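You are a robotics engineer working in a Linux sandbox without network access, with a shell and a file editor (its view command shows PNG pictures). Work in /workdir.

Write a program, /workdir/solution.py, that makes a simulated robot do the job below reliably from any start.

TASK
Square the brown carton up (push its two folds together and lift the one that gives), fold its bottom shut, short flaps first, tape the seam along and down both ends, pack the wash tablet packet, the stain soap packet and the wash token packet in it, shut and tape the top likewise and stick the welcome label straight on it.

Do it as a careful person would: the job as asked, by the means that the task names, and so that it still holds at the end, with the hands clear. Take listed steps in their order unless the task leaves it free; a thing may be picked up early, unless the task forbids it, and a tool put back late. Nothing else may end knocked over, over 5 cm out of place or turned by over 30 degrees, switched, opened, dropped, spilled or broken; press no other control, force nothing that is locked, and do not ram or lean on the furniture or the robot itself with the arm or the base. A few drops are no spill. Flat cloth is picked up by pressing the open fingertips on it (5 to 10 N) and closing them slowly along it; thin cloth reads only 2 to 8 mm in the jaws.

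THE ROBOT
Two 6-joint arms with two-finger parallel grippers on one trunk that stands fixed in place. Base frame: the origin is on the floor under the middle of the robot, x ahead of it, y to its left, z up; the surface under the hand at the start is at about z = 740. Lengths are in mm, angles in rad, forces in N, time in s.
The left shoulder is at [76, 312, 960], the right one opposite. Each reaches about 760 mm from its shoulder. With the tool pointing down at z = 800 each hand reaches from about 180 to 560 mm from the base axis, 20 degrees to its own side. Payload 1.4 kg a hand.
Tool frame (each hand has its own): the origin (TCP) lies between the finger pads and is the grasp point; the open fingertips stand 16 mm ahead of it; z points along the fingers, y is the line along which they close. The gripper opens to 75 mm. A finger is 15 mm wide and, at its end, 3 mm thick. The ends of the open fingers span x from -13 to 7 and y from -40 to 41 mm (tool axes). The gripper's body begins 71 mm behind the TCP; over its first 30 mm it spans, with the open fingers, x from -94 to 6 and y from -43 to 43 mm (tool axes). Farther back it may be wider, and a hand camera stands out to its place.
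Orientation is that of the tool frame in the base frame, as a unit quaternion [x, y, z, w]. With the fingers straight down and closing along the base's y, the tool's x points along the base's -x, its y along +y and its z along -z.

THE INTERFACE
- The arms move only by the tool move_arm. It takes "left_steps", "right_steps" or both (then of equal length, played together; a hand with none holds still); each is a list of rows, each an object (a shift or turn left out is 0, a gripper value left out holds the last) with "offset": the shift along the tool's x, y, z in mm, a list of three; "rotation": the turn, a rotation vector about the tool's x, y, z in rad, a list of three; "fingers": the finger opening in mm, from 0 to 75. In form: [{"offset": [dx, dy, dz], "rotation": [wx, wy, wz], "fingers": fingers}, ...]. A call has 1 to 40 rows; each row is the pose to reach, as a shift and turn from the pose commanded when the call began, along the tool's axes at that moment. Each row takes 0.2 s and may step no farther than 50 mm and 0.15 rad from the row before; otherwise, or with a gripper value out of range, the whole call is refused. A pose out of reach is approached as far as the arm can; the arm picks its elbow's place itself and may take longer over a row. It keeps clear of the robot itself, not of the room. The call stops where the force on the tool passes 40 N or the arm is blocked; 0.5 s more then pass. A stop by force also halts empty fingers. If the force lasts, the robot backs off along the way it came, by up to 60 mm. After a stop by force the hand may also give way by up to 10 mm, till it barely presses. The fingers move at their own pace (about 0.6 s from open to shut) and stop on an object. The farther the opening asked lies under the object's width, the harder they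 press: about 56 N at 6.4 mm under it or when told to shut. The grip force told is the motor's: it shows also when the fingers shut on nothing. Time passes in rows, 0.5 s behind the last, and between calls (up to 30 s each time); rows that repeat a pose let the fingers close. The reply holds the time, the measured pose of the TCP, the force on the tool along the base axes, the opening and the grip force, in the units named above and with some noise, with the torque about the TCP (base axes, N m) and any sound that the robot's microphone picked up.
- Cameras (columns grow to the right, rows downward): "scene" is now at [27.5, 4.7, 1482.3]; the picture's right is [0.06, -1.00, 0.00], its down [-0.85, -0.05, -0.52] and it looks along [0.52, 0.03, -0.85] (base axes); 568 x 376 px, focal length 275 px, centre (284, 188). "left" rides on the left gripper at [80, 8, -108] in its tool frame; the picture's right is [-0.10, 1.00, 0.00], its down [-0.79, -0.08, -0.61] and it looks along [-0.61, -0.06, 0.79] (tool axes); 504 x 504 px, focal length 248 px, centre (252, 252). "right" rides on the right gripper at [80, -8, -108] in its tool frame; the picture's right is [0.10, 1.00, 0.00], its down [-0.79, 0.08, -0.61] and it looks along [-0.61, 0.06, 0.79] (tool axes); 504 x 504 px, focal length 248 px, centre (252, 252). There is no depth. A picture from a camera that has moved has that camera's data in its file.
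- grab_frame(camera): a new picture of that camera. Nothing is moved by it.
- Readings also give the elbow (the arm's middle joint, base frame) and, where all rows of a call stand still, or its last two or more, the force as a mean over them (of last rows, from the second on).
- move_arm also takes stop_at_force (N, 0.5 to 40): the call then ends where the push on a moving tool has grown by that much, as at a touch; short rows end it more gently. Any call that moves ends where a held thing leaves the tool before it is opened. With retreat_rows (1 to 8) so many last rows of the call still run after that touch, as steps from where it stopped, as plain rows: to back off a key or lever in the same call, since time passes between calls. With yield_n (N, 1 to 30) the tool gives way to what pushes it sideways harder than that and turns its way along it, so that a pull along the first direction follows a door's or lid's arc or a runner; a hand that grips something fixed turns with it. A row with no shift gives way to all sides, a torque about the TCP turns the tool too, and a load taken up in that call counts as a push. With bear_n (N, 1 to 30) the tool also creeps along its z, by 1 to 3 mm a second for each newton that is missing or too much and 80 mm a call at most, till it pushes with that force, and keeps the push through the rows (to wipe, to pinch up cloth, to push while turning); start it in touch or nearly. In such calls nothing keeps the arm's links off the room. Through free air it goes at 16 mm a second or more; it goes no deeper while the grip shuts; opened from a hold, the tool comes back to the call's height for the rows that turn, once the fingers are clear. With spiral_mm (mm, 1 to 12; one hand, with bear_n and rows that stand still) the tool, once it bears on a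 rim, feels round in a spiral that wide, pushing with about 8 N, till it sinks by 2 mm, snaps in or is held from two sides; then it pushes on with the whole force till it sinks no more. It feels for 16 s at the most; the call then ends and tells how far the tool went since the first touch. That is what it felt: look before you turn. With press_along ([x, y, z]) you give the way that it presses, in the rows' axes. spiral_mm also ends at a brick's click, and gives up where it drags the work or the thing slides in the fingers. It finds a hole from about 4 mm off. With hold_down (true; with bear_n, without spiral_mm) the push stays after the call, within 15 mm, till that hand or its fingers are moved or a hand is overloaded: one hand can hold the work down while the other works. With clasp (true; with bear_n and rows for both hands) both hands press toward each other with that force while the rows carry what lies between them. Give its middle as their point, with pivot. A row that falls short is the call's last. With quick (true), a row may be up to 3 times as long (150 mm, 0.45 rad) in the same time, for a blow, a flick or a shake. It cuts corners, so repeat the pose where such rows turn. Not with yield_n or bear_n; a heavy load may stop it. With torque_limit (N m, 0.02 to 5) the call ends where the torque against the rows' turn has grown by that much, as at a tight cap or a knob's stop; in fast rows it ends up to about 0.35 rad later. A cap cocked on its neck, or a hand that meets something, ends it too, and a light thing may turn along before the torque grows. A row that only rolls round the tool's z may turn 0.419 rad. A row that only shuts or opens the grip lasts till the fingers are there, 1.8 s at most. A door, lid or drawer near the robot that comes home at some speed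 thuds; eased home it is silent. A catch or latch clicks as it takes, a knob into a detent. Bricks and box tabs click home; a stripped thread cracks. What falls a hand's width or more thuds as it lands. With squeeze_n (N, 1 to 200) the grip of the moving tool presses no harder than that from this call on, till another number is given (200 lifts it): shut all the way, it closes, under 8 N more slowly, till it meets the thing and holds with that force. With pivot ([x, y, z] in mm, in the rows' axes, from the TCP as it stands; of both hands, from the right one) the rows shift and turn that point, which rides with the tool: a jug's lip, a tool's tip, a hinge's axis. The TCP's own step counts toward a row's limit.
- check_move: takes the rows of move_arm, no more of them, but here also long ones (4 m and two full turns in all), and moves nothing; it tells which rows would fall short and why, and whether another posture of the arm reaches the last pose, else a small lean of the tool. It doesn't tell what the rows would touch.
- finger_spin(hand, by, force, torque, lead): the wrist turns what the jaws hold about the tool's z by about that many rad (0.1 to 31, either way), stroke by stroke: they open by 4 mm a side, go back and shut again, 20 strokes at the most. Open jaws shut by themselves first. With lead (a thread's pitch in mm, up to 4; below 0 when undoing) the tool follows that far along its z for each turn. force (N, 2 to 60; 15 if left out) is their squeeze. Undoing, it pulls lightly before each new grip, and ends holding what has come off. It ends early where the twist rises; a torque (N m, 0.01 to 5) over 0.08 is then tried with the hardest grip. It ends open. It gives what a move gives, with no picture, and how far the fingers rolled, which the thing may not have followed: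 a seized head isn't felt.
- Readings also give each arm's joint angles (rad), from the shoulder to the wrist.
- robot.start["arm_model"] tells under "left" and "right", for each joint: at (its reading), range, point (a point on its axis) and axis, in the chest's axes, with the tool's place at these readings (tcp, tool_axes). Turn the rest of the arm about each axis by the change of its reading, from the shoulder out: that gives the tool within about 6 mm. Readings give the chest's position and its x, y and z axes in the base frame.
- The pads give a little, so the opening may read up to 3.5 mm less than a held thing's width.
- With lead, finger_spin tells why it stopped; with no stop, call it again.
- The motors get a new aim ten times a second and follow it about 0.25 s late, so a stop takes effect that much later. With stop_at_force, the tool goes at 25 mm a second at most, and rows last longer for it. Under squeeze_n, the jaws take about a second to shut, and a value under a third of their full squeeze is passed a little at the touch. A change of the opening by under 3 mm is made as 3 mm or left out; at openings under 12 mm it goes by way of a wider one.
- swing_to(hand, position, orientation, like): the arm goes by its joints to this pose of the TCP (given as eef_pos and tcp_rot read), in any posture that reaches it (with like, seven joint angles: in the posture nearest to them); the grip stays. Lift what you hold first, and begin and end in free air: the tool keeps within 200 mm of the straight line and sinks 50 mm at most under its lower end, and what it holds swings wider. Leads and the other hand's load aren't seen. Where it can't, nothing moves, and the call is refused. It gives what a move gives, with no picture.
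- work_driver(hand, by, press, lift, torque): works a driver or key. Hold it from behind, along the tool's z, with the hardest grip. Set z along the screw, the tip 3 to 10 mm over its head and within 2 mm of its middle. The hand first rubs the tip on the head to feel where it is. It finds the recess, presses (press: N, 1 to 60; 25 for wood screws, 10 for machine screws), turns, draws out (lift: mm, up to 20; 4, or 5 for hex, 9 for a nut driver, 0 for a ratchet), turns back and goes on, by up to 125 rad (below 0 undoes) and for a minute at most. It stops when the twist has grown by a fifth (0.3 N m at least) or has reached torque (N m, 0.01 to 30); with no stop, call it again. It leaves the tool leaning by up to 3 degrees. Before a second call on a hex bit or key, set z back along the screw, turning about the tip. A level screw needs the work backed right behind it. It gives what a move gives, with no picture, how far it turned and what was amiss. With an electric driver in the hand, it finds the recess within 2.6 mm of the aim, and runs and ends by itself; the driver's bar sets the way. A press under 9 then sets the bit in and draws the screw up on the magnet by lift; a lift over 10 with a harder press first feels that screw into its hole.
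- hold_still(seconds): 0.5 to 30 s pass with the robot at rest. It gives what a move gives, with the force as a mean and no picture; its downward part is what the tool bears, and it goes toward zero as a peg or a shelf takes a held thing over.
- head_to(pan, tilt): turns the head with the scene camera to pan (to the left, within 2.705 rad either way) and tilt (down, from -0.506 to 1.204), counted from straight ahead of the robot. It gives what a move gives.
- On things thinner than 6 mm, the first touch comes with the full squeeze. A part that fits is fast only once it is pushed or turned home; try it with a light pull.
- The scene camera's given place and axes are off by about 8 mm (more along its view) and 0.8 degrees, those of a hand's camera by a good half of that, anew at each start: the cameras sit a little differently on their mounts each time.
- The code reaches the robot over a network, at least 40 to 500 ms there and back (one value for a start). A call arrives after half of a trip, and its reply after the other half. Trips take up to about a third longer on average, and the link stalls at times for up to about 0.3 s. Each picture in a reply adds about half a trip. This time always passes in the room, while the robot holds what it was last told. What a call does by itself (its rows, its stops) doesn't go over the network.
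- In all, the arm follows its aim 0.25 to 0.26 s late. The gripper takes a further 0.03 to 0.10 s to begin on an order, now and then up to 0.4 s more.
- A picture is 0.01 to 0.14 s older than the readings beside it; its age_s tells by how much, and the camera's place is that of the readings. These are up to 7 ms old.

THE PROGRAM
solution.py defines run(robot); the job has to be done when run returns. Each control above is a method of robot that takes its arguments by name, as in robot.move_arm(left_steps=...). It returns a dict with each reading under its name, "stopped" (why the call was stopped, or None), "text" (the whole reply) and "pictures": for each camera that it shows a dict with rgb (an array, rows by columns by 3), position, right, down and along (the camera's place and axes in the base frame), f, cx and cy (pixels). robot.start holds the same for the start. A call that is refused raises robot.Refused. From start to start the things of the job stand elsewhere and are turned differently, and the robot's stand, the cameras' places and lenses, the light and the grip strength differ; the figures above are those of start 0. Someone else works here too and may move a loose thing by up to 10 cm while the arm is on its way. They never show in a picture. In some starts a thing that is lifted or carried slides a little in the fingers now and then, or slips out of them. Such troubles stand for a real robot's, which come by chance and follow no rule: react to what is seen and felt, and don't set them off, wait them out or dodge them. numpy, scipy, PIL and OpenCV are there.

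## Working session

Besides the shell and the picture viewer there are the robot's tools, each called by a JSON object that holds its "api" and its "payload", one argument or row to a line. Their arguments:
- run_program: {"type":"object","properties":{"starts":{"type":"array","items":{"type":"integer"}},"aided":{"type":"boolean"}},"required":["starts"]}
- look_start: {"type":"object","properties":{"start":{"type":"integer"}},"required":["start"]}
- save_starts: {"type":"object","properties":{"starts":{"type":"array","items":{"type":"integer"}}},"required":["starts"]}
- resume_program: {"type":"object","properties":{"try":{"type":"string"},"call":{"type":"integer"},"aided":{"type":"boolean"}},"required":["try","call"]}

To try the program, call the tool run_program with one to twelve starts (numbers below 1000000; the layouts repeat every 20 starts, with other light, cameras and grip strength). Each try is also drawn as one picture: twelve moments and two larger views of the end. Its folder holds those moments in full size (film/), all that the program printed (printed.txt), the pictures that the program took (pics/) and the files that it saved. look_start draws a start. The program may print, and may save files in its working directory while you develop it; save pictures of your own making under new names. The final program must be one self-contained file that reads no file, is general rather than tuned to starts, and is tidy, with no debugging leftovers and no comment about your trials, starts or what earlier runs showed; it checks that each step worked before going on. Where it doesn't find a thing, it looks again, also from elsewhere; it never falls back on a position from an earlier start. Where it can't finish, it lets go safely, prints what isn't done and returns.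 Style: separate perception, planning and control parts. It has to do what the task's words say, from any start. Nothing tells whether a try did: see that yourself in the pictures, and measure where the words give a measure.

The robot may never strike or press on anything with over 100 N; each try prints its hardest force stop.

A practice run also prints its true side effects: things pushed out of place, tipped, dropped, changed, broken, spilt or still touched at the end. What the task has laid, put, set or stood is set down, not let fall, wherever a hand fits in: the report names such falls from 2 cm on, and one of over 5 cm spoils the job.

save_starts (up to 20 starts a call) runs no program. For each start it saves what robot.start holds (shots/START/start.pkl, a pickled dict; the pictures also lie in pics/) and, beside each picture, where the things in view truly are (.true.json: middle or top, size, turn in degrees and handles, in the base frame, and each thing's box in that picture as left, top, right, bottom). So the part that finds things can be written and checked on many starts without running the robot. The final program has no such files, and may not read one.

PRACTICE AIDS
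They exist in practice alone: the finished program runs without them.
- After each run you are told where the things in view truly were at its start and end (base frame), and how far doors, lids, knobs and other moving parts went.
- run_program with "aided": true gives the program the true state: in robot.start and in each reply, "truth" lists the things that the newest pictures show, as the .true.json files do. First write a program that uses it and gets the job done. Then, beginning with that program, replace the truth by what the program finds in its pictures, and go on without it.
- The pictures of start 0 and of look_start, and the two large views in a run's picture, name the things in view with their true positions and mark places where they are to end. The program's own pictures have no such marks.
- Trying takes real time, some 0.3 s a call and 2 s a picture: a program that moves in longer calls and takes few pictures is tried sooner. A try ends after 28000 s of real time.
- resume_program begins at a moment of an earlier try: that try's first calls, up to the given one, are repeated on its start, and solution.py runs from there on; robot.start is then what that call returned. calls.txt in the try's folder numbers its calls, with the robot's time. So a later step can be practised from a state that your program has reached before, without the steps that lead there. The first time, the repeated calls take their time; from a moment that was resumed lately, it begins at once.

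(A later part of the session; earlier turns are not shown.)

```bash
cd /workdir; cat src/s_packets.py src/t_carton.py src/u_tape.py
```

```text
class PacketWork(Worker):
    """Moving the packets out of the way, and into the carton."""

    def clear_packets(self):
        for packet in sorted(PACKETS, key=lambda packet: self.scene.poses[packet][0, 3]):
            self.park(packet, self.stations.taken)

    def park(self, packet, taken):
        """See to it that a packet lies where the left hand can take it from above, and off the places that are taken."""
        for _ in range(5):
            spot = parking_spot(self.left, packet, self.scene, taken)
            if spot is None:
                return
            if self.mark([carrying_move(self.left, packet, self.low_route(packet, spot))], HERE, packet) > -1:
                self.carry_low(self.left, packet, spot)
            else:
                self.drag_packet(packet, spot)
            self.eyes.confirm(packet, [self.left])
        raise Trouble("the %s cannot be got out of the way" % packet.name)

    def pack(self, packet):
        arm, control, carton = self.left, self.control, self.carton
        if self.mark([picking_move(arm, packet)], self.scene.poses[packet], packet) < -0.8:
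            self.park(packet, self.stations.taken)
        path = self.approach(packet, lambda pose: self.ways([picking_move(arm, packet)], pose, packet), packet.opening)[arm]
        self.take(arm, packet, path[1])
        control.follow({arm: path[0]}, 12)
        path = self.approach(carton, lambda pose: self.ways([packing_move(arm, packet)], facing_right(pose) @ carton.middle(), carton), None)[arm]
        control.settle({arm: path[0]}, 2.5)
        control.follow({arm: path[1:-1]}, 12)
        self.set_down(arm, path[-1] @ inv(arm.grip), packet.width + 9)
        del self.scene.poses[packet]
        if packet is TABLETS:
            push = self.ways([stowing_move(arm)], facing_right(self.scene.poses[carton]) @ carton.middle(), carton)[arm]
            control.follow({arm: push[0]}, 8)
            control.grip([arm], 0)
            control.follow({arm: push[1:]}, 6)
        control.follow({arm: path[-2::-1]}, 12)
        self.eyes.confirm(carton, [arm])

    def drag_packet(self, packet, spot):
        arm, control = self.left, self.control

        def plan(pose):
            way = (place(spot) - place(pose))[:2]
            goal = shift(*way * min(1, 130 / np.linalg.norm(way)), 0) @ pose
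            return self.ways([dragging_move(arm, packet, self.low_route(packet, goal))], HERE, packet)

        path = self.approach(packet, plan)[arm]
        control.follow({arm: path[1]}, 10)
        control.follow({arm: dragging(arm, path[1:-1], 4)}, 10)
        control.lift([arm])
        self.scene.poses[packet] = shift(place(path[-2]) - place(path[1])) @ self.scene.poses[packet]


class CartonWork(Worker):
    """Squaring, turning and folding the carton."""

    def slide_flat(self):
        """Slide the flat carton to where both hands can get at its folds."""
        carton, goal = self.carton, self.stations.flat

        def plan(pose):
            route = slide_route(carton, pose, goal, self.around(carton), self.scene.table)
            route = route[:max(3, np.searchsorted(np.maximum.accumulate(gap_between(pose, route)[1]), 50 * DEG))]
            moves = max(flat_sliding_moves(self.arms, route), key=lambda pair: self.mark(pair, HERE, carton))
            return self.ways(moves, HERE, carton)

        for _ in range(6):
            pose = self.scene.poses[carton]
            if np.less(gap_between(pose, goal), (45, 0.2)).all() and self.mark(squaring_moves(self.arms), pose, carton) > 0:
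                return
            paths = self.approach(carton, plan)
            self.control.follow(part(paths, 1), 10)
            self.control.follow({arm: dragging(arm, path[1:-1], 6) for arm, path in paths.items()}, 10)
            self.control.lift(self.arms)
            self.scene.poses[carton] = ridden(self.scene.poses[carton], paths, 1, -2)
            self.eyes.confirm(carton, self.arms)

    def square_up(self):
        """Open the flat carton into a tube; the fingers try other heights on the fold if it does not give."""
        carton = self.carton
        for higher in (0, 1.5, -1.5, 0, 3, -3):
            if carton.flat():
                self.slide_flat()
            self.lift_fold(higher)
            self.eyes.locate(carton)
            if carton.shape[0] > 62 * DEG:
                return
        raise Trouble("the carton does not open")

    def lift_fold(self, higher):
        """Push the two folds together, lift the one that gives, and take it far enough over that the tube stays open."""
        carton, control, (left, right) = self.carton, self.control, self.arms
        corner = carton.shape[0]
        paths = self.approach(carton, lambda pose: self.ways(squaring_moves(self.arms, corner), pose, carton))
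        pose, angles, lifting = self.scene.poses[carton], squaring_angles(corner), Contact(right)
        outward, hinge = pose[:3, 0], carry(pose, [(LONG - SHORT * np.cos(corner)) / 2, 0, 0])
        control.follow(part(paths, 1), 10)
        control.follow({arm: arm.pressing(path[1], -3 * EZ) for arm, path in paths.items()}, 6)
        bar = shift(0, 0, left.tip()[2] - TABLE) @ paths[left][3]
        beside, *arc = shift(0, 0, right.tip()[2] - TABLE + higher) @ paths[right][2:]
        control.follow({left: shift(0, 0, 3) @ np.array([paths[left][2], bar]), right: [lifting.command(beside)] * 2}, 6)
        lifting.learn(0.8)
        control.follow({left: left.pressing(bar, -3 * EZ), right: lifting.command(shift(-5 * outward) @ arc[0])}, 5)

        def push(k, force, rise=0.0, step=8.0):
            slope = min(angles[k], 90 * DEG) / 2.5
            inward = -np.cos(slope) * outward - np.sin(slope) * EZ
            control.follow({left: left.pressing(bar, 0.7 * force * outward - 4 * EZ),
                            right: lifting.command(shift(0, 0, rise) @ arc[k], force * inward)}, step)
            lifting.learn(0.6 if angles[k] < 40 * DEG else 0.2)

        def span():
            return np.linalg.norm(left.tip() - right.tip())

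        def gives():
            """Lift the fold of the flat carton under a hard push. The folds come nearer to each other only if it opens."""
            for force in (3, 6, 9):
                push(0, force)
            shut = span()
            for force, rise in ((12, 4), (13, 12), (14, 22)):
                push(0, force, rise)
            for force in (14, 18, 22):
                push(1, force)
                push(2, 9)
                if span() < shut - 3:
                    return np.hypot((right.tip() - hinge) @ outward, right.tip()[2] - TABLE) > SHORT - 16
            return False

        if carton.flat() and not gives():
            push(0, 6, 4)
            push(0, 0, 4)
            carton.expect(corner=(8, 10))
        else:
            for k in range(3 if carton.flat() else 0, len(angles)):
                push(k, np.interp(angles[k], np.array([30, 45, 60]) * DEG, [9, 5, 4]))
            for k in np.flatnonzero(angles > 70 * DEG)[-2::-1]:
                push(k, 0, step=12)
            carton.expect(corner=(75, 10))
        control.follow({arm: shift(-arm.side * 35 * outward + 25 * EZ) @ arm.pose() for arm in self.arms}, 10)
        self.scene.poses[carton] = pose @ shift(SHORT / 2 * (np.cos(carton.shape[0]) - np.cos(corner)), 0, 0)

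    def clasp(self, goal, spin):
        """Take the carton between both hands to a place, spinning it about the line between them."""
        carton, control = self.carton, self.control
        paths = self.approach(carton, lambda pose: self.ways(clasp_moves(self.arms, carton, pose, goal, spin)[0], HERE, carton))

        force = 5.0 if carton.stance == "lying" else 9.0        # the open tube would shear under more

        def squeezing(which):
            return {arm: arm.pressing(path[which], force * unit(place(paths[arm.other][which] @ TIP) - place(path[which] @ TIP)) + 0.1 * force * EZ)
                    for arm, path in paths.items()}

        control.follow(part(paths, 1), 15)
        control.settle(part(paths, 1), 3)
        control.follow(part(paths, 2), 8)
        control.follow(squeezing(2), 4)
        control.follow(squeezing(np.s_[3:-3]), 12, 0.08)
        control.follow(squeezing(-3), 5)
        control.follow(part(paths, np.s_[-3:-1]), 6)
        control.follow(part(paths, -1), 15)
        self.scene.poses[carton] = goal

    def tumble(self, spin, station, goal):
        """Spin the carton between both hands and set it down at a goal or, if that is hard, at the station for spinning."""
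        carton = self.carton
        for least in (0.3, 0, -0.6, HOPELESS):
            pose = self.scene.poses[carton]
            for aim in (nearest_like(goal, pose), nearest_like(station, pose)):
                if self.mark(clasp_moves(self.arms, carton, pose, aim, spin)[0], HERE, carton) > least:
                    return self.clasp(aim, spin)
            if np.greater(gap_between(pose, aim), (15, 0.1)).any():
                self.clasp(aim, 0)
                self.eyes.confirm(carton, self.arms)
        raise Trouble("the carton cannot be turned over")

    def stand_up(self):
        """Tip the open tube so that its bottom flaps point up."""
        self.tumble(np.pi / 2, self.stations.tipping, self.stations.crosswise["on flaps"])
        self.carton.stance = "on flaps"
        self.carton.expect(corner=(92, 14), long=(0, 4), short=(0, 4))
        self.eyes.locate(self.carton)

    def turn_over(self):
        """Stand the carton on its taped bottom."""
        self.tumble(np.pi, self.stations.flipping, self.stations.flipping)
        self.carton.stance = "on bottom"
        self.carton.expect(corner=(90, 4), long=(0, 4), short=(0, 4))
        self.eyes.locate(self.carton)

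    def turn_by_flap(self, goal):
        """Take the carton to a place by one of its upright long flaps."""
        carton, control = self.carton, self.control

        def plan(pose):
            route = slide_route(carton, pose, nearest_like(goal, pose), self.around(carton), self.scene.table)
            moves = [flap_carrying_move(arm, carton, route) for arm in self.arms]
            return self.ways([max(moves, key=lambda move: self.mark([move], HERE, carton))], HERE, carton)

        (arm, path), = self.approach(carton, plan, 50).items()
        control.follow({arm: path[1]}, 12)
        control.settle({arm: path[1]})
        control.grip([arm], 0, squeeze_n=200)
        control.follow({arm: shift(0, 0, 3) @ path[1:-1]}, 12, 0.08)
        control.settle({arm: path[-2]})
        control.grip([arm], 50)
        control.follow({arm: path[-1]})
        self.scene.poses[carton] = path[-2] @ inv(path[1]) @ self.scene.poses[carton]
        self.eyes.locate(carton)

    def bring(self, goal, moves, facing):
        """See to it that the standing carton is near a station and that some moves can be done on it."""
        carton = self.carton
        for _ in range(4):
            pose = self.scene.poses[carton]
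            distance, angle = gap_between(pose, nearest_like(goal, pose))
            if distance < 40 and angle < 0.15 and (self.mark(moves, facing(pose) @ carton.middle(), carton)
                                                   > self.mark(moves, goal @ carton.middle(), carton) - 0.25):
                return
            self.turn_by_flap(goal)

    def crosswise(self):
        self.bring(self.stations.crosswise[self.carton.stance], crosswise_moves(self.arms, self.carton.stance), facing_right)

    def true_up(self):
        """Make the standing tube square, so that its short flaps fit between the long walls."""
        carton, control = self.carton, self.control

        def plan(pose):
            route = blend(facing_right(pose), self.stations.crosswise[carton.stance], np.linspace(0, 1, 4))
            return self.ways(truing_moves(self.arms, route, np.linspace(carton.shape[0], past_square, 4)), HERE, carton)

        for _ in range(4):
            skew = np.pi / 2 - carton.shape[0]
            if abs(skew) < 5.5 * DEG:
                return
            past_square = np.pi / 2 + np.clip(skew, -10 * DEG, 10 * DEG)
            paths = self.approach(carton, plan, 50)
            control.follow(part(paths, 1), 12)
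            control.settle(part(paths, 1))
            control.grip(self.arms, 0, squeeze_n=200)
            control.follow(part(paths, np.s_[2:-1]), 10, 0.08)
            control.settle(part(paths, -2), 2.5)
            control.grip(self.arms, 50)
            control.follow(part(paths, -1))
            self.scene.poses[carton] = nearest_like(self.stations.crosswise[carton.stance], self.scene.poses[carton])
            carton.expect(corner=(90, 8))
            self.eyes.locate(carton)

    def lengthwise(self):
        self.bring(self.stations.lengthwise[self.carton.stance], closing_moves(self.arms), facing_ahead)

    def fold_short_flaps(self):
        """Fold both short flaps in and pinch them against their walls, so that they spring back no higher than level."""
        carton, control = self.carton, self.control
        paths = self.approach(carton, lambda pose: self.ways(short_flap_moves(self.arms), facing_right(pose) @ carton.middle(), carton), 60)
        left_way = facing_right(self.scene.poses[carton])[:3, 0] * -1

        def deep(inset, up=0.0):
            return {arm: shift(arm.side * (18 - inset) * left_way + up * EZ) @ path[-1] for arm, path in paths.items()}

        control.follow(part(paths, 1), 10)
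        control.settle(part(paths, 1), 3)
        control.follow(part(paths, np.s_[2:]), 6)
        control.follow(deep(10, -6), 2, fingers=dict.fromkeys(self.arms, (60, 40)), squeeze_n=15)
        control.follow(deep(3, -10), 2, fingers=dict.fromkeys(self.arms, (40, 30)))
        for opening in (18, 11, 32):
            control.grip(self.arms, opening)
        control.follow(deep(15), 4, fingers=dict.fromkeys(self.arms, (32, 55)), squeeze_n=200)
        control.follow(deep(15, 70), 8)
        control.follow(deep(15, 125), 15)
        carton.expect(corner=(89, 3), long=(0, 4), short=(90, 12))
        self.eyes.locate(carton)

    def fold_long_flap(self, arm):
        """Bend the long flap on a hand's side deep in; it springs back about half way."""
        carton, control = self.carton, self.control
        paths = self.approach(carton, lambda pose: self.ways(long_flap_moves(arm), facing_ahead(pose) @ carton.middle(), carton))
        push, back = paths[arm], paths[arm.other]
        outward = arm.side * facing_ahead(self.scene.poses[carton])[:3, 1]
        control.follow({arm: push[1], arm.other: blend(back[0], back[1], 0.9)}, 10)
        control.trace({arm: push[1:]}, {arm.other: back[1]})
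        control.follow({arm: shift(0, 0, 4) @ push[-1], arm.other: back[0]}, 8)
        control.follow({arm: [shift(y * outward + z * EZ) @ push[-1] for y, z in ((3, 25), (21, 55), (48, 85))]}, 10)
        flap = 1 if outward @ self.scene.poses[carton][:3, 1] > 0 else 3
        carton.shape[flap], carton.doubt[flap] = 48 * DEG, 10 * DEG
        self.eyes.confirm(carton, self.arms)


def nearest_like(goal, pose):
    """Of the carton's two like poses at a goal, the one that is turned least from a pose."""
    return goal if goal[:2, 0] @ pose[:2, 0] > 0 else goal @ turn(EZ, np.pi)


def facing_ahead(pose):
    """Of the carton's two like poses, the one whose x points away from the robot."""
    return pose if pose[0, 0] > 0 else pose @ turn(EZ, np.pi)


def facing_right(pose):
    return pose if pose[1, 0] < 0 else pose @ turn(EZ, np.pi)


def ridden(pose, paths, first, last):
    """Where a thing gets to that lies under the fingertips of both hands while they go along their paths."""
    def line(k):
        a, b = (place(path[k] @ TIP) for path in paths.values())
        return frame((a + b) / 2, EZ, b - a)
    return line(last) @ inv(line(first)) @ pose


class TapeWork(Worker):
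    """Handling the tape gun."""

    def fetch_gun(self):
        """Take the gun in the grip for taping; it has to be turned round on the table for that."""
        arm, scene = self.right, self.scene
        self.gun_home = scene.poses[GUN] if self.gun_home is None else self.gun_home
        if self.mark([wielding_move(arm)], scene.poses[GUN], GUN) < -0.5:
            self.carry_low(arm, GUN, regrip_spot(arm, scene, self.stations.taken))
            self.eyes.confirm(GUN, [arm])
        path = self.approach(GUN, lambda pose: self.ways([wielding_move(arm)], pose, GUN), GUN.opening)[arm]
        self.gun_rest = scene.poses[GUN]
        self.take(arm, GUN, path[1])
        self.control.follow({arm: path[0]}, 10)

    def lay_gun_down(self):
        arm, above = self.right, shift(0, 0, np.array([70, 12])) @ self.gun_rest @ self.right.grip
        self.control.travel(self.left, rest_pose(self.left))
        self.control.travel(arm, above[0], step=25)
        self.control.follow({arm: above[1]}, 10)
        self.set_down(arm, self.gun_rest, GUN.opening)
        self.control.lift([arm], 70)
        self.eyes.confirm(GUN, [arm])

    def return_gun(self):
        for _ in range(3):
            if np.less(gap_between(self.scene.poses[GUN], self.gun_home), (15, 0.15)).all():
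                return
            self.carry_low(self.right, GUN, self.gun_home)
            self.eyes.confirm(GUN, [self.right])
        raise Trouble("the tape gun is not back in its place")

    def hold_flaps_down(self):
        """Press both long flaps flat with the left hand's fingers astride the seam."""
        carton, control, arm = self.carton, self.control, self.left
        astride = taping_moves(self.arms)[1]
        path = self.approach(carton, lambda pose: self.ways([astride], facing_ahead(pose) @ carton.middle(), carton), 70)[arm]
        fingers = Contact(arm)
        control.settle({arm: path[0]}, 3)
        control.follow({arm: shift(0, 0, 35) @ path[1]}, 10)
        control.follow({arm: fingers.command(shift(0, 0, 15) @ path[1], -8 * EZ)}, 6, fingers={arm: (70, 50)})
        for force in (12, 12, HOLDING_FORCE):
            fingers.learn()
            control.follow({arm: fingers.command(path[1], -force * EZ)}, 6)
        carton.expect(long=(89, 2))
        self.eyes.glance(carton, [arm])

    def shift_hold(self, move, force, stroke, ahead):
        """Take the left hand to another hold on the carton, clear of the gun's places ahead, while the roller holds it."""
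        control, left, right = self.control, self.left, self.right
        gun = right.balls(right.joints(stroke.pose(*np.transpose(ahead)))).reshape(-1, 4)
        path = move.path(facing_ahead(self.scene.poses[self.carton]) @ self.carton.middle(), self.around(self.carton), gun)
        control.lift([left], 40)
        control.travel(left, path[0], 0, step=25)
        control.follow({left: path[1]}, 10)
        control.follow({left: left.pressing(path[1], -force * EZ)}, 8)

    def tape(self):
        """Lay one strip up the far end, along the seam and down the near end, and cut it."""
        carton, control, (left, right) = self.carton, self.control, self.arms
        stroke = Stroke(control, facing_ahead(self.scene.poses[carton]) @ carton.middle() @ LANE)
        beside, behind = taping_moves(self.arms)[2:]
        control.travel(right, stroke.pose(*STROKE[0]), step=25)
        for _ in range(2):
            stroke.roll(*STROKE[0])
        stroke.up_far_end()
        astride = True
        for along in np.linspace(-90, 106, 12):
            if astride and ball_gap(right.balls(right.joints(stroke.pose(*on_top(along + 8)))), left.balls()) < 10:
                stroke.roll(*on_top(stroke.at()[0]), (0, -9))
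                self.shift_hold(beside, 12, stroke, [on_top(s) for s in range(-90, 110, 40)])
                astride = False
            stroke.roll(*on_top(along), (0, -ROLLING_FORCE))
        self.shift_hold(behind, HOLDING_FORCE, stroke, STROKE[-5:])
        stroke.down_near_end()
        stroke.cut()
        control.lift([left], 50)
```

```bash
cd /workdir; cat src/c_things.py; sed -n '/^def closing_moves/,$p' src/i_moves.py; sed -n 120,200p dev/dbg.py
```

```text
# ======================================================================================================================
# Models: the things of the job
# ======================================================================================================================

TABLE = 740.0
LONG, SHORT, BOARD, FLAP = 220.0, 150.0, 3.0, 75.0          # the carton's walls and flaps
LONG_HINGE, SHORT_HINGE = 50.7, 46.7                        # the flaps' creases, from the middle of the walls
ON_FLAPS, ON_BOTTOM = LONG_HINGE + FLAP + 0.7, LONG_HINGE + 2.0     # height of the middle of a standing carton
FLOOR = BOARD / 2 - SHORT_HINGE                             # its inside floor, from that middle


def carton_blocks(pose, corner=np.pi / 2, upper=0, lower=0):
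    """Walls and flaps of the carton, whose frame has x along the seam and z along the tube.

    `corner` is the angle between its walls; `upper` and `lower` tell how far the flaps are folded in, going round
    from the long one at +y to the short one at +x.
    """
    c, s = SHORT / 2 * np.cos(corner), SHORT / 2 * np.sin(corner)
    folds = np.array([[-LONG / 2 - c, s, 0], [LONG / 2 - c, s, 0], [LONG / 2 + c, -s, 0], [-LONG / 2 + c, -s, 0]])
    blocks = []
    for i in range(4):
        a, b = folds[i], folds[(i + 1) % 4]
        length, hinge = np.linalg.norm(b - a), (LONG_HINGE, SHORT_HINGE)[i % 2]
        wall = pose @ frame((a + b) / 2, EZ, b - a) @ shift(0, BOARD / 2, 0)
        blocks.append(Block(wall, (length, BOARD, 2 * hinge), "wall"))
        for up, angles, end in ((1, upper, "upper"), (-1, lower, "lower")):
            flap = wall @ shift(0, 0, up * hinge) @ turn(EX, up * np.resize(angles, 4)[i]) @ shift(0, 0, up * (FLAP / 2 + 0.7))
            blocks.append(Block(flap, (length - 6, BOARD, FLAP), end + " flap"))
    return blocks


ROBOT_BLOCKS = [Block(shift(0, 0, 725), (310, 870, 250), "trunk"), Block(shift(-55, 0, 1150), (100, 90, 700), "neck"),
                Block(shift(55, 300, 925), (100, 100, 160), "shoulder"), Block(shift(55, -300, 925), (100, 100, 160), "shoulder")]
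TABLE_BLOCK = Block(shift(700, 0, TABLE - 50), (1100, 2000, 100), "table")


class Thing:
    """A thing that rests on the table: its visible blocks, their colours and the height of its frame."""
    doubt = ()          # how uncertain the numbers of its shape are, if it has any
    weight = 0.0

    def __init__(self, name, level, colours, parts, bulk=None, period=np.pi):
        self.name, self.level, self.colours, self.period = name, level, colours, period
        self.parts, self.bulk = parts, bulk or parts        # parts are fitted to pictures; bulk is kept clear of
        self.size = 2 * parts[0].half

    def outline(self, pose, change=()):
        return [b.carried(pose) for b in self.parts]

    def blocks(self, pose):
        return [b.carried(pose) for b in self.bulk]

    def balls(self):
        return np.concatenate([b.balls(35) for b in self.bulk])

    def hull(self):
        """Balls that stand for it while it is carried."""
        return self.balls()

    def reshape(self, change):
        """Take over a change of shape that a fit has found."""


class Carton(Thing):
    """The carton. Its frame lies on the table under its middle, with x along the long walls."""
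    name, level, colours, period = "carton", TABLE, ["card", "tape"], np.pi

    def __init__(self, stance="lying", corner=2, upper=0):
        self.stance = stance                                        # "lying", "on flaps" or "on bottom"
        self.shape = np.r_[corner, np.resize(upper, 4)] * DEG       # angle between the walls, folds of the upper flaps
        self.doubt = np.full(5, 1e-3)

    def expect(self, corner=None, long=None, short=None):
        """Note what angles a step should have left, each as (degrees, give or take)."""
        for where, told in (([0], corner), ([1, 3], long), ([2, 4], short)):
            if told:
                self.shape[where], self.doubt[where] = told[0] * DEG, told[1] * DEG

    def middle(self, corner=None):
        """Its own frame (x along the seam, z along the tube) from the frame on the table."""
        if self.stance == "lying":
            return shift(0, 0, BOARD + SHORT / 2 * np.sin(self.shape[0] if corner is None else corner)) @ turn(EX, -np.pi / 2)
        return shift(0, 0, ON_FLAPS if self.stance == "on flaps" else ON_BOTTOM)

    def outline(self, pose, change=()):
        shape = self.shape + (change if len(change) else 0)
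        return carton_blocks(pose @ self.middle(shape[0]), shape[0], shape[1:], np.pi / 2 * (self.stance == "on bottom"))

    def reshape(self, change):
        self.shape, self.doubt = self.shape + change, np.minimum(self.doubt, 3 * DEG)

    def flat(self):
        return self.shape[0] < 12 * DEG

    blocks = outline
    parts = bulk = property(lambda self: self.outline(np.eye(4)))


class Packet(Thing):
    weight, squeeze = 1.0, 14.0

    def __init__(self, name, colour, size):
        super().__init__(name, TABLE + size[2] / 2, [colour], [Block(np.eye(4), size)])
        self.width, self.opening = size[1], min(OPEN, size[1] + 22)


TABLETS, SOAP, TOKENS = PACKETS = [Packet("wash tablet packet", "blue", (88, 54, 36)), Packet("stain soap packet", "green", (84, 50, 30)),
                                   Packet("wash token packet", "yellow", (62, 34, 30))]
LEAFLET = Thing("leaflet", TABLE, ["white"], [Block(turn(EY, 29.5 * DEG) @ shift(2, 0, 152), (4, 420, 304))], period=2 * np.pi)
LEAFLET.bulk = [Block(turn(EY, 29.5 * DEG) @ shift(30, 0, 152), (60, 420, 304))]

# The label's frame has y along its length, toward the back of the feeder over whose front it hangs.
LABEL = Thing("label", TABLE + 75, ["white"], [Block(np.eye(4), (76, 114, 0.6))])
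FEEDER_BLOCK = Block(shift(0, 26, -38), (120, 118, 75))
LABEL.bulk = LABEL.parts + [FEEDER_BLOCK]


class Gun(Thing):
    """The tape gun. Its frame lies at the middle of its outline: x toward the head, y toward the side of the roll."""
    weight, squeeze, width, opening = 4.7, 200.0, 22.0, 60.0

    def __init__(self):
        handle, roll = Block(shift(-92, -16, 0), (120, self.width, 30)), shift(35, 10, 0)
        rim = [Block(roll @ turn(EZ, k * np.pi / 6) @ shift(42, 0, 0), (20, 27, 48)) for k in range(12)]
        super().__init__("tape gun", TABLE + 29, ["tape", "red"], [handle, Block(roll, (68, 68, 44))] + rim,
                         [handle, Block(roll, (100, 100, 56)), Block(shift(110, -32, 0), (78, 60, 58))], 2 * np.pi)

    def hull(self):
        return np.array([(x, -18, 0, 17) for x in (-140, -110, -80)]
                        + [(35 + 28 * np.cos(a), 10 + 28 * np.sin(a), 0, 30) for a in np.arange(8) * np.pi / 4]
                        + [(x, y, z, 14) for x, y in ((135, -48), (112, -24), (85, -40), (85, -5)) for z in (-15, 15)])


GUN, ROLLER, ROLLER_RADIUS = Gun(), np.array([135, -48, 0.0]), 12.0


def closing_moves(arms):
    return taping_moves(arms) + long_flap_moves(arms[0]) + long_flap_moves(arms[1])


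        for k,v in GLOBALS.items():
            if o is v: return k
def load_job(f,robot):
    class Up(pickle.Unpickler):
        def persistent_load(s,k): return robot if k=='robot' else CLASSES[k[2:]] if k[:2]=='c:' else GLOBALS[k]
    return Up(open(f,'rb')).load()
def save_job(job,name):
    if DRY[0]: return
    job.control.reply={k:v for k,v in job.control.reply.items() if k not in('pictures','arm_model')}
    Pk(open('ck_%s_%d.pkl'%(name,CALLS[0]),'wb')).dump((job,CALLS[0],job.control.robot.known)); log('CK',name,CALLS[0])
def begin(robot):
    """a new job, or the one saved at the moment that is resumed"""
    robot=Spy(robot); r=robot.start
    if r['time']<1: return Job(robot),None
    st=os.getcwd().split('_')[-1]
    C=[]
    for f in sorted(glob.glob('/workdir/runs/*_%s/ck_*.pkl'%st),key=os.path.getmtime)[::-1][:120]:
        try: job,n,known=load_job(f,robot)
        except Exception as e: continue
        p=job.control.reply; d=sum(np.linalg.norm(np.subtract(p[k],r[k])) for k in('left_eef_pos','right_eef_pos'))
        C.append((round(abs(p['time']-r['time'])/1.5)+round(d/1.5),len(C),f,p['time'],d))
    log('time',r['time'],[(c[0],c[3],round(c[4],1)) for c in sorted(C)[:3]])
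    f=min(C)[2]; job,n,known=load_job(f,robot); CALLS[0]=n; robot.known={**known,**robot.known}; log('RESUMED',f); job.control.note(r)
    for k in('gun_home','gun_rest'): vars(job).setdefault(k,None)
    return job,os.path.basename(f)[3:].rsplit('_',1)[0]
def run_steps(robot,steps,stop=None):
    job,done=begin(robot); steps=steps.split()
    for name in steps[steps.index(done)+1 if done else 0:]:
        log('STEP',name); t0=time.process_time(); f,*a=name.split(':')[0].split(',')
        try: (getattr(job,f) if hasattr(job,f) else functools.partial(globals()[f],job))(*map(eval,a))
        except Exception as e:
            import traceback; log('FAIL',name,''.join(traceback.format_exception(e)[-4:])); break
        job.control.note(job.control.robot.hold_still(seconds=.5)); save_job(job,name); log('   cpu %.0f'%(time.process_time()-t0))
        if name==stop: break
    return job
```

```bash
cd /workdir; sed -n '1,/^def closing_moves/p' src/i_moves.py; cat src/n_stroke.py
```

```text
# ======================================================================================================================
# Planning: the hands' paths in each step
#
# They are given in a frame of the work whose x points away from the robot and whose z points up.
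# ======================================================================================================================

PACKING_DEPTH = 17.0
ACROSS = turn(EZ, np.pi / 2)        # that frame, from the frame of a carton whose seam runs from left to right
GROUND = Block(shift(0, 0, -50), (2000, 2000, 100))


def grid(*axes):
    """All combinations of some lists of numbers, as one column (ways x 1) for each list."""
    return [column.reshape(-1, 1) for column in np.meshgrid(*[np.asarray(a, float) for a in axes], indexing="ij")]


def reaching(arm, x, y, z, lean=0.0, pitch=0.0, roll=0.0):
    """Tool poses with the fingertips at x, z and y toward the hand's own side.

    The hand leans out to that side and back toward the robot, and rolls about its fingers; angles are in degrees.
    """
    return (shift(x, arm.side * np.asarray(y), z) @ turn(EY, -np.asarray(pitch) * DEG) @ turn(EX, -arm.side * np.asarray(lean) * DEG)
            @ DOWN @ turn(EZ, arm.side * np.asarray(roll) * DEG) @ inv(TIP))


def hovering(paths, first=60.0, last=None):
    """Paths that begin, and may end, some way above."""
    ends = [shift(0, 0, last) @ paths[..., -1:, :, :]] if last else []
    return np.concatenate([shift(0, 0, first) @ paths[..., :1, :, :], paths] + ends, -3)


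def packet_grips(packet, tilts, leans=(0,), alongs=(0,), depth=22.0):
    """Ways of holding a packet by its long sides, in its own frame, and their costs."""
    tilt, lean, along, flip = (column[:, 0] for column in grid(tilts, leans, alongs, [0, 180]))
    tips = shift(along, 0, packet.size[2] / 2 - depth) @ turn(EY, -tilt * DEG) @ turn(EX, lean * DEG)
    return turn(EZ, flip * DEG) @ tips @ DOWN @ inv(TIP), np.abs(tilt - tilts[0]) / 150 + np.abs(lean) / 40


def gun_grip(slant, backward):
    """The tool in the gun's frame. Only a hand that holds the gun backward can lead it through the stroke."""
    return frame([-50, -16, -6], np.array([np.sin(slant * DEG), 0, -np.cos(slant * DEG)]), EX if backward else -EX)


def carrying_move(arm, thing, route):
    """Take a packet or the gun and carry it just above the table along a route."""
    if thing is GUN:
        slants = np.array([15, 0, 30, 45, -15])
        grips, cost = np.array([gun_grip(slant, False) for slant in slants]), np.abs(slants - 10) / 150
    else:
        grips, cost = packet_grips(thing, [0, -15, 15, -30, 30, -45, 45], [0, -10, 10])
    return Move(arm, hovering(route @ grips[:, None], 60, 60), cost, thing.opening, room=10)


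def picking_move(arm, packet):
    """Take a packet from straight above, high up, so that the fingers will find room beside the others in the carton."""
    grips, cost = packet_grips(packet, [0], depth=PACKING_DEPTH)
    return Move(arm, hovering(grips[:, None], 70), cost, packet.opening, room=10)


def packing_move(arm, packet):
    """Lower a packet into the carton, whose seam runs from left to right.

    The hand fits only in the middle, and the short flaps will sweep the ends. So the first packet is pushed to the near
    wall afterwards, the second goes beyond it with the hand leaning, and the small one goes on the second.
    """
    x, under, pitch = {TABLETS: (0, 0, 0), SOAP: (27, 0, 15), TOKENS: (22, SOAP.size[2], 9)}[packet]
    low = FLOOR + under + packet.size[2] - PACKING_DEPTH + packet.width / 2 * np.sin(pitch * DEG)
    early = grid([0, 10, 20])[0] * [1, 0.3, 0, 0]
    z = np.array([LONG_HINGE + FLAP + 32, LONG_HINGE + 10, low + 30, low])
    paths = reaching(arm, x * np.array([0.7, 0.7, 0.9, 1]), 0, z, early, pitch + early / 2, 90)
    return Move(arm, paths, early[:, 0] / 100, packet.width + 9).within(ACROSS)


def stowing_move(arm):
    """Push the first packet, with shut fingers, from the middle of the carton to its near wall."""
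    x, z, pitch = np.array([[0, 50, 0], [48, 50, 15], [48, 17, 15], [-14, 17, 4], [0, 22, 4]]).T
    return Move(arm, reaching(arm, x, 0, FLOOR + z, 0, pitch, 90)[None]).within(ACROSS)


def dragging_move(arm, packet, route):
    """Press on a packet that is too far to grip and draw it along a route."""
    ahead = unit(place(route[-1]) - place(route[0]))
    hands, tilts = orientations(-EZ, 70 * DEG)
    spots = shift(place(route) + 0.2 * packet.size[1] * ahead + packet.size[2] / 2 * EZ)
    return Move(arm, hovering(spots @ hands[:, None] @ inv(TIP), 40, 40), tilts / 2, room=8)


def flat_sliding_moves(arms, route):
    """Both hands press on the flat carton, far apart, and slide it along a route; one pair of moves for each pair of spots."""
    pairs, middle = [], inv(route[len(route) // 2])
    for spot, back in itertools.product([(150, 0), (140, 85), (140, -85), (0, 100), (70, 100), (-70, 100)], (0, 50)):
        spots = np.array([spot + (0,), np.negative(spot + (0,))]) - back * middle[:3, 0] + [0, 0, 10]
        spots = spots[np.argsort(-spots @ middle[:3, 1])]
        if (np.abs(spots[:, :2]) < [165, 108]).all() and (spots[0] - spots[1]) @ middle[:3, 1] > 150:
            pitch, lean = grid([10, 25, 40], [0, 15, 30])
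            pairs.append([Move(arm, hovering(shift(carry(route, spot)) @ reaching(arm, 0, 0, 0, lean, pitch), 50, 50),
                               (pitch + lean)[:, 0] / 200 + (170 - np.linalg.norm(spots[0] - spots[1]) / 2) / 100)
                          for arm, spot in zip(arms, spots)])
    return pairs


def squaring_angles(corner):
    """The angles (rad) between the walls through which the carton is taken; it springs back from the last to about square."""
    angles = np.array([15, 30, 45, 60, 75, 90, 103, 115, 126]) * DEG
    return np.r_[corner, angles[angles > corner + 7 * DEG]]


def squaring_moves(arms, corner=2 * DEG):
    """The hands touch the table beside the carton; then the left one bars one fold, and the right one takes the other round."""
    a, half = np.r_[corner, squaring_angles(corner)], (LONG + SHORT * np.cos(corner)) / 2
    pitch, x = grid([0, 10, 20], [0, -20])
    lean, cost = np.interp(np.r_[0, a], [45 * DEG, 105 * DEG], [40, 55]), (pitch / 100 - x / 200)[:, 0]
    apart = np.r_[16, 16, 2 + 0 * a[1:]]
    barring = half + apart, 0 * lean
    rising = LONG - half + apart + np.r_[SHORT, SHORT * np.cos(a) + 3 * np.sin(a)], np.r_[0, (SHORT + 2) * np.sin(a) - 2]
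    return [Move(arm, hovering(reaching(arm, x, y, z, lean, pitch)), cost).within(ACROSS) for arm, (y, z) in zip(arms, (barring, rising))]


def clasp_moves(arms, carton, start, goal, spin):
    """Hold the carton between both hands, by the walls that face left and right, and take it from start to goal.

    On the way it spins about the line between the hands, its near side going up; they hold it on the side that is to
    end on top, so that its weight helps. Also returns its balls on the way.
    """
    quarter = turn(EZ, -np.round(yaw_of(start) / (np.pi / 2)) * np.pi / 2)
    half = (LONG if abs(quarter[0, 1]) > 0.5 else SHORT) / 2 + BOARD
    off_centre = carry(turn(EY, -spin), 26 * EZ) * (spin != 0)
    u = np.r_[0, np.linspace(0, 1, 3 + int(abs(spin) / 0.4)), 1]
    balls = carry_balls(turn(EY, spin * u) @ shift(-place(carton.middle()) - off_centre) @ inv(quarter), carton.balls())
    lift = -balls[..., 2].min(1)
    lift[1:-1] = np.minimum(lift[1:-1] + 55, lift.max() + 24) if spin else lift[1:-1] + 6
    axes = blend(start, goal, u) @ quarter @ shift(off_centre[0] * (1 - u), 0, lift)
    order = np.r_[0, 0, np.arange(len(u)), -1, -1]
    rolled = spin * (np.interp(u, [0, 0.35, 1], [0, 0.4, 0.72]) if carton.stance == "lying" else u)      # the light tube swings ahead
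    apart, above = np.r_[36, 26, 0 * u, 26, 36], np.r_[45, np.zeros(len(u) + 2), 45]
    moves = []
    for arm in arms:
        tilts = [11, 5, 17] if spin else [50, 35, 65]
        first, tilt, toward = grid(np.arange(-180, 180, 15) if spin else [-30, 0, 30], tilts, [-30, 0, 30, 60, 90] if spin else [0, 15, 30])
        slant = turn(EY, -toward * DEG) @ turn(EX, arm.side * tilt * DEG) @ turn(EY, toward * DEG)
        hands = slant @ turn(EY, first * DEG + rolled[order]) @ turn(EX, -arm.side * np.pi / 2) @ DOWN @ inv(TIP)
        paths = axes[order] @ shift(0, arm.side * (half + apart), above) @ hands
        moves.append(Move(arm, paths, np.abs(tilt[:, 0] - tilts[0]) / 60, room=10))
    return moves, np.concatenate([carry_balls(T, b) for T, b in zip(axes, balls)])


def truing_moves(arms, route, corners):
    """Each hand holds an upright short flap by its edge; along a route they turn the end walls through some angles."""
    tilt, = grid(np.arange(-40, 41, 10))
    grips = turn(EZ, np.pi / 2 - corners) @ turn(EY, tilt * DEG) @ DOWN
    edges = [route @ ACROSS @ shift(0, arm.side * (LONG + BOARD) / 2, ON_FLAPS + SHORT_HINGE + FLAP - 10) for arm in arms]
    return [Move(arm, hovering(edge @ grips, 55, 55), 0.5 * (1 - np.cos(tilt[:, 0] * DEG)), 40) for arm, edge in zip(arms, edges)]


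def short_flap_moves(arms):
    """One open finger of each hand pushes a short flap in and down; then the jaws can press it against its wall."""
    inset, z = np.array([[-55, 75], [-50, 56], [-22, 54], [0, 46], [13, 26], [18, 0], [18, -28]]).T
    pitch, = grid([0, 6])
    return [Move(arm, reaching(arm, -42 + pitch / 2, LONG / 2 - inset, SHORT_HINGE + z, 0, pitch), pitch[:, 0] / 20, 60).within(ACROSS)
            for arm in arms]


def flap_carrying_move(arm, carton, route):
    """Hold an upright long flap by its edge and take the carton along a route."""
    side, x, tilt, roll = (column[:, 0] for column in grid([-1, 1], [0, -30, 30], np.arange(-50, 51, 10), [0, 180]))
    grips = shift(x, side * (SHORT + BOARD) / 2, LONG_HINGE + FLAP - 10) @ turn(EY, tilt * DEG) @ DOWN @ turn(EZ, roll * DEG)
    paths = hovering(route @ carton.middle() @ grips[:, None], 55, 55)
    return Move(arm, paths, 0.5 * (1 - np.cos(tilt * DEG)) + np.abs(x) / 300, 40)


def long_flap_moves(arm):
    """With the seam pointing away from the robot: one hand bends its long flap deep in, the other backs the far wall."""
    y, z, lean = np.array([[60, 55, 5], [40, 52, 5], [-8, 52, 5], [-27, 48, 8], [-42, 37, 14], [-51, 20, 18], [-53, 0, 20]]).T
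    half = (SHORT + BOARD) / 2
    pitch, more = grid([5, 15, 25], [0, 8])
    push = Move(arm, reaching(arm, 0, half + y, LONG_HINGE + z, lean + more, pitch, 90), (np.abs(pitch - 15) + more)[:, 0] / 100)
    pitch, lean = grid([0, 10, 20, 30], [50, 40])
    back = reaching(arm.other, 0, half + 3 + np.array([28, 0]), LONG_HINGE - 12, lean, pitch)
    return [push, Move(arm.other, back, (np.abs(pitch - 10) + 50 - lean)[:, 0] / 100)]


# The lane of the tape has its origin on the middle of the seam and its x along the stroke, toward the robot.
LANE = shift(0, 0, LONG_HINGE + 2) @ turn(EZ, np.pi)
END = LONG / 2 + BOARD + ROLLER_RADIUS      # the roller's middle when it lies on an end wall
START_DEPTH, CUT_DEPTH = 33.0, 42.0         # how far down the ends the roller goes; the tape reaches a little farther
STROKE = np.array([[-END - 25, 22, 92], [-END, -START_DEPTH, 95], [-END, 0, 90], [-110, 12, 80], [-50, 12, 62], [50, 12, 46], [112, 12, 40],
                   [END + 9, -16, 38], [END, -CUT_DEPTH, 38], [END, -CUT_DEPTH, 54], [END + 30, 0, 54]])    # along, up, slope of the handle


def wielding_move(arm):
    """Take the gun in the grip for taping."""
    return Move(arm, hovering(gun_grip(0, True)[None, None], 70), 0.0, GUN.opening, room=10)


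def gun_in_lane(along, up, slope):
    """The gun with its roller at a place of the lane and its handle rising ahead at a slope (degrees)."""
    upright = frame(np.zeros(3), EY, -EX)
    return shift(along, 0, up) @ turn(EY, -np.asarray(slope) * DEG) @ upright @ shift(-ROLLER)


def on_top(along):
    """The gun's place in the lane when its roller is so far along the top."""
    return along, ROLLER_RADIUS, np.interp(along, *STROKE[3:7, [0, 2]].T)


def taping_moves(arms):
    """The right hand's stroke, and the left hand's holds meanwhile: astride the seam, beside it and behind the gun."""
    top, (left, right), grip = LANE[2, 3], arms, gun_grip(0, True)
    stroke = Move(right, LANE @ gun_in_lane(*STROKE.T)[None] @ grip, 0.0, 22, carry_balls(inv(grip), GUN.hull()))
    pitch, = grid([18, 12, 25])
    astride = Move(left, reaching(left, -50, 0, top + np.array([75, 0]), 0, pitch), np.abs(pitch[:, 0] - 18) / 100, 60)
    pitch, lean = grid([0, 15, 30], [40, 50])
    beside = Move(left, reaching(left, 0, 60, top + np.array([40, 0]), lean, pitch), (np.abs(pitch - 15) + lean - 40)[:, 0] / 200)
    x, pitch, lean, roll = grid([0, 30], [0, 15, 30], [0, 15, 30], [-90, -45, 0, 45, 90])
    behind = Move(left, reaching(left, x, 8, top + np.array([40, 0]), lean, pitch, roll), (pitch + lean + np.abs(roll) / 5)[:, 0] / 150)
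    return [stroke, astride, beside, behind]


BITE, DROOP = 13.0, 14.0        # how much of the label goes between the fingers, and by how many degrees the rest hangs down
ROLLS = (90, -90)


def label_pinch(y, z, slope, roll):
    """The tool in the label's frame: it points along the label, down at a slope (degrees), with one finger over the other."""
    return shift(0, y, z) @ ACROSS @ turn(EY, (slope - 90) * DEG) @ DOWN @ turn(EZ, roll * DEG) @ inv(TIP)


def peeling_move(arm, roll):
    """Pinch the end of the label that hangs over its feeder, and draw the label off."""
    slope, = grid(np.arange(30, 61, 5))
    pinch = label_pinch(BITE - LABEL.size[1] / 2, 0, slope, roll)
    paths = np.concatenate([pinch @ shift(0, 0, -45), pinch, shift(0, [-5, -20], [50, 140]) @ pinch], 1)
    return Move(arm, paths, (slope[:, 0] - 30) / 80, 34, room=8)


# Where the label may go, in the carton's own frame: along the seam, on one half of the top.
LABEL_SPOTS = np.array([turn(EZ, end) @ shift(0, side * 33, LONG_HINGE + 2) @ inv(ACROSS) for end in (0, np.pi) for side in (1, -1)])


def laying_move(arm, roll):
    """Set the label's free end down and swing the hand round that end until all of it lies; then draw the finger from under it."""
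    slope, = grid([33, 40, 48])
    free, angle = LABEL.size[1] - BITE, ((slope + DROOP) * np.array([1, 1, 0.75, 0.5, 0.25, 0, 0, 0])) * DEG
    y, z = LABEL.size[1] / 2 - free * np.cos(angle) - [0, 0, 0, 1, 2, 3, 30, 45], free * np.sin(angle) + [30, 2, 2, 3, 4, 5, 16, 60]
    return Move(arm, label_pinch(y, z, slope, roll), (slope[:, 0] - 33) / 60, 12, room=2)


def dabbing_move(arm, spots):
    """Press shut fingers on some spots of the label."""
    hands, tilts = orientations(-EZ, 40 * DEG, rolls=12)
    return Move(arm, hovering(shift(np.array(spots, float)) @ hands[:, None] @ inv(TIP), 45, 45), tilts / 2, room=10)


def crosswise_moves(arms, stance):
    """All that is done while the seam runs from left to right."""
    return short_flap_moves(arms) + [packing_move(arms[0], packet) for packet in PACKETS if stance == "on bottom"]


def closing_moves(arms):
ROLLING_FORCE, HOLDING_FORCE = 6.0, 20.0        # tape sticks from about 4 N on; the carton must not slide under that


class Stroke:
    """Leads the tape gun's roller round the carton. The roller's touches correct the lane, and the tape's sounds are counted."""

    def __init__(self, control, lane):
        self.control, self.arm, self.lane = control, control.right, lane
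        self.roller = Contact(self.arm, carry(inv(self.arm.grip), ROLLER))
        self.first_sound = len(control.sounds)

    def pose(self, along, up, slope):
        return self.lane @ gun_in_lane(along, up, slope) @ self.arm.grip

    def at(self):
        return carry(inv(self.lane), self.roller.at())

    def heard(self, sound):
        return " ".join(self.control.sounds[self.first_sound:]).count(sound)

    def roll(self, along, up, slope, push=(0, 0), feel=10.0, gain=0.6):
        """Lead the roller to a place; where it pushes, it keeps to the surface that it has met."""
        goal, force = np.array([along, 0.0, up]), np.array([push[0], 0.0, push[1]])
        normal = unit(force + 1e-9) * np.any(force)
        goal += normal * np.clip((self.at() - goal) @ normal, -feel, feel)
        heard=len(self.control.sounds)
        self.control.follow({self.arm: self.roller.command(self.pose(goal[0], goal[2], slope), self.lane[:3, :3] @ force)}, 6)
        self.roller.learn(gain)
        log('  roll',self.at(),np.round((along,up,slope)),push,self.control.sounds[heard:])
        if (self.at() - [along, 0, up]) @ normal > 22:
            raise Trouble("the carton gave way under the tape gun")

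    def stick(self, along, up, slope, way):
        """Press the roller on an end wall until the tape is heard to stick. Returns the push to go on with."""
        before = self.heard("rip")
        self.roll(along, up, slope, (2.5 * way, 0), feel=0)
        for force in (4, 5, 6, 7):
            self.roll(along, up, slope, (force * way, 0))
            if self.heard("rip") > before:
                break
        return max(ROLLING_FORCE, force + 0.5) * way, 0

    def up_far_end(self):
        for _ in range(2):
            self.roll(-END - 20, -START_DEPTH, 95)
        push = self.stick(-END, -START_DEPTH, 95, 1)
        self.lane = self.lane @ shift(np.clip(self.at()[0] + END - 1, -15, 15), 0, 0)
        for up, slope in ((-22, 94), (-13, 92), (-5, 91)):
            self.roll(-END, up, slope, push)
        self.roll(-END, -2, 90)
        for _ in range(3):
            self.roll(-END + 2, 17, 90)
            if self.at()[2] > 13:
                break
        self.roll(-106, 14, 82, (0, -2), feel=0)
        self.roll(-104, 12, 80, (0, -ROLLING_FORCE))

    def down_near_end(self):
        self.lane = self.lane @ shift(0, 0, np.clip(self.at()[2] + 1 - ROLLER_RADIUS, -10, 10))
        self.roll(END - 12, 13, 40, gain=0.3)
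        self.roll(END + 4, 6, 39, gain=0.5)
        for _ in range(4):
            self.roll(END + 7, -14, 38, gain=0.7)
            if self.at()[2] < -9:
                break
        push = self.stick(END, -13, 38, -1)
        for up in (-23, -33, -CUT_DEPTH, -CUT_DEPTH):
            self.roll(END, up, 38, push)

    def cut(self):
        """Tip the gun against the near end until its blade is heard to cut, and take it away."""
        before = self.heard("snap")
        for slope in range(44, 75, 6):
            self.roll(END, -CUT_DEPTH, slope, (-ROLLING_FORCE, 0))
            if self.heard("snap") > before:
                break
        self.roll(END + 33, -35, 55)
        self.roll(END + 38, 20, 55)
```

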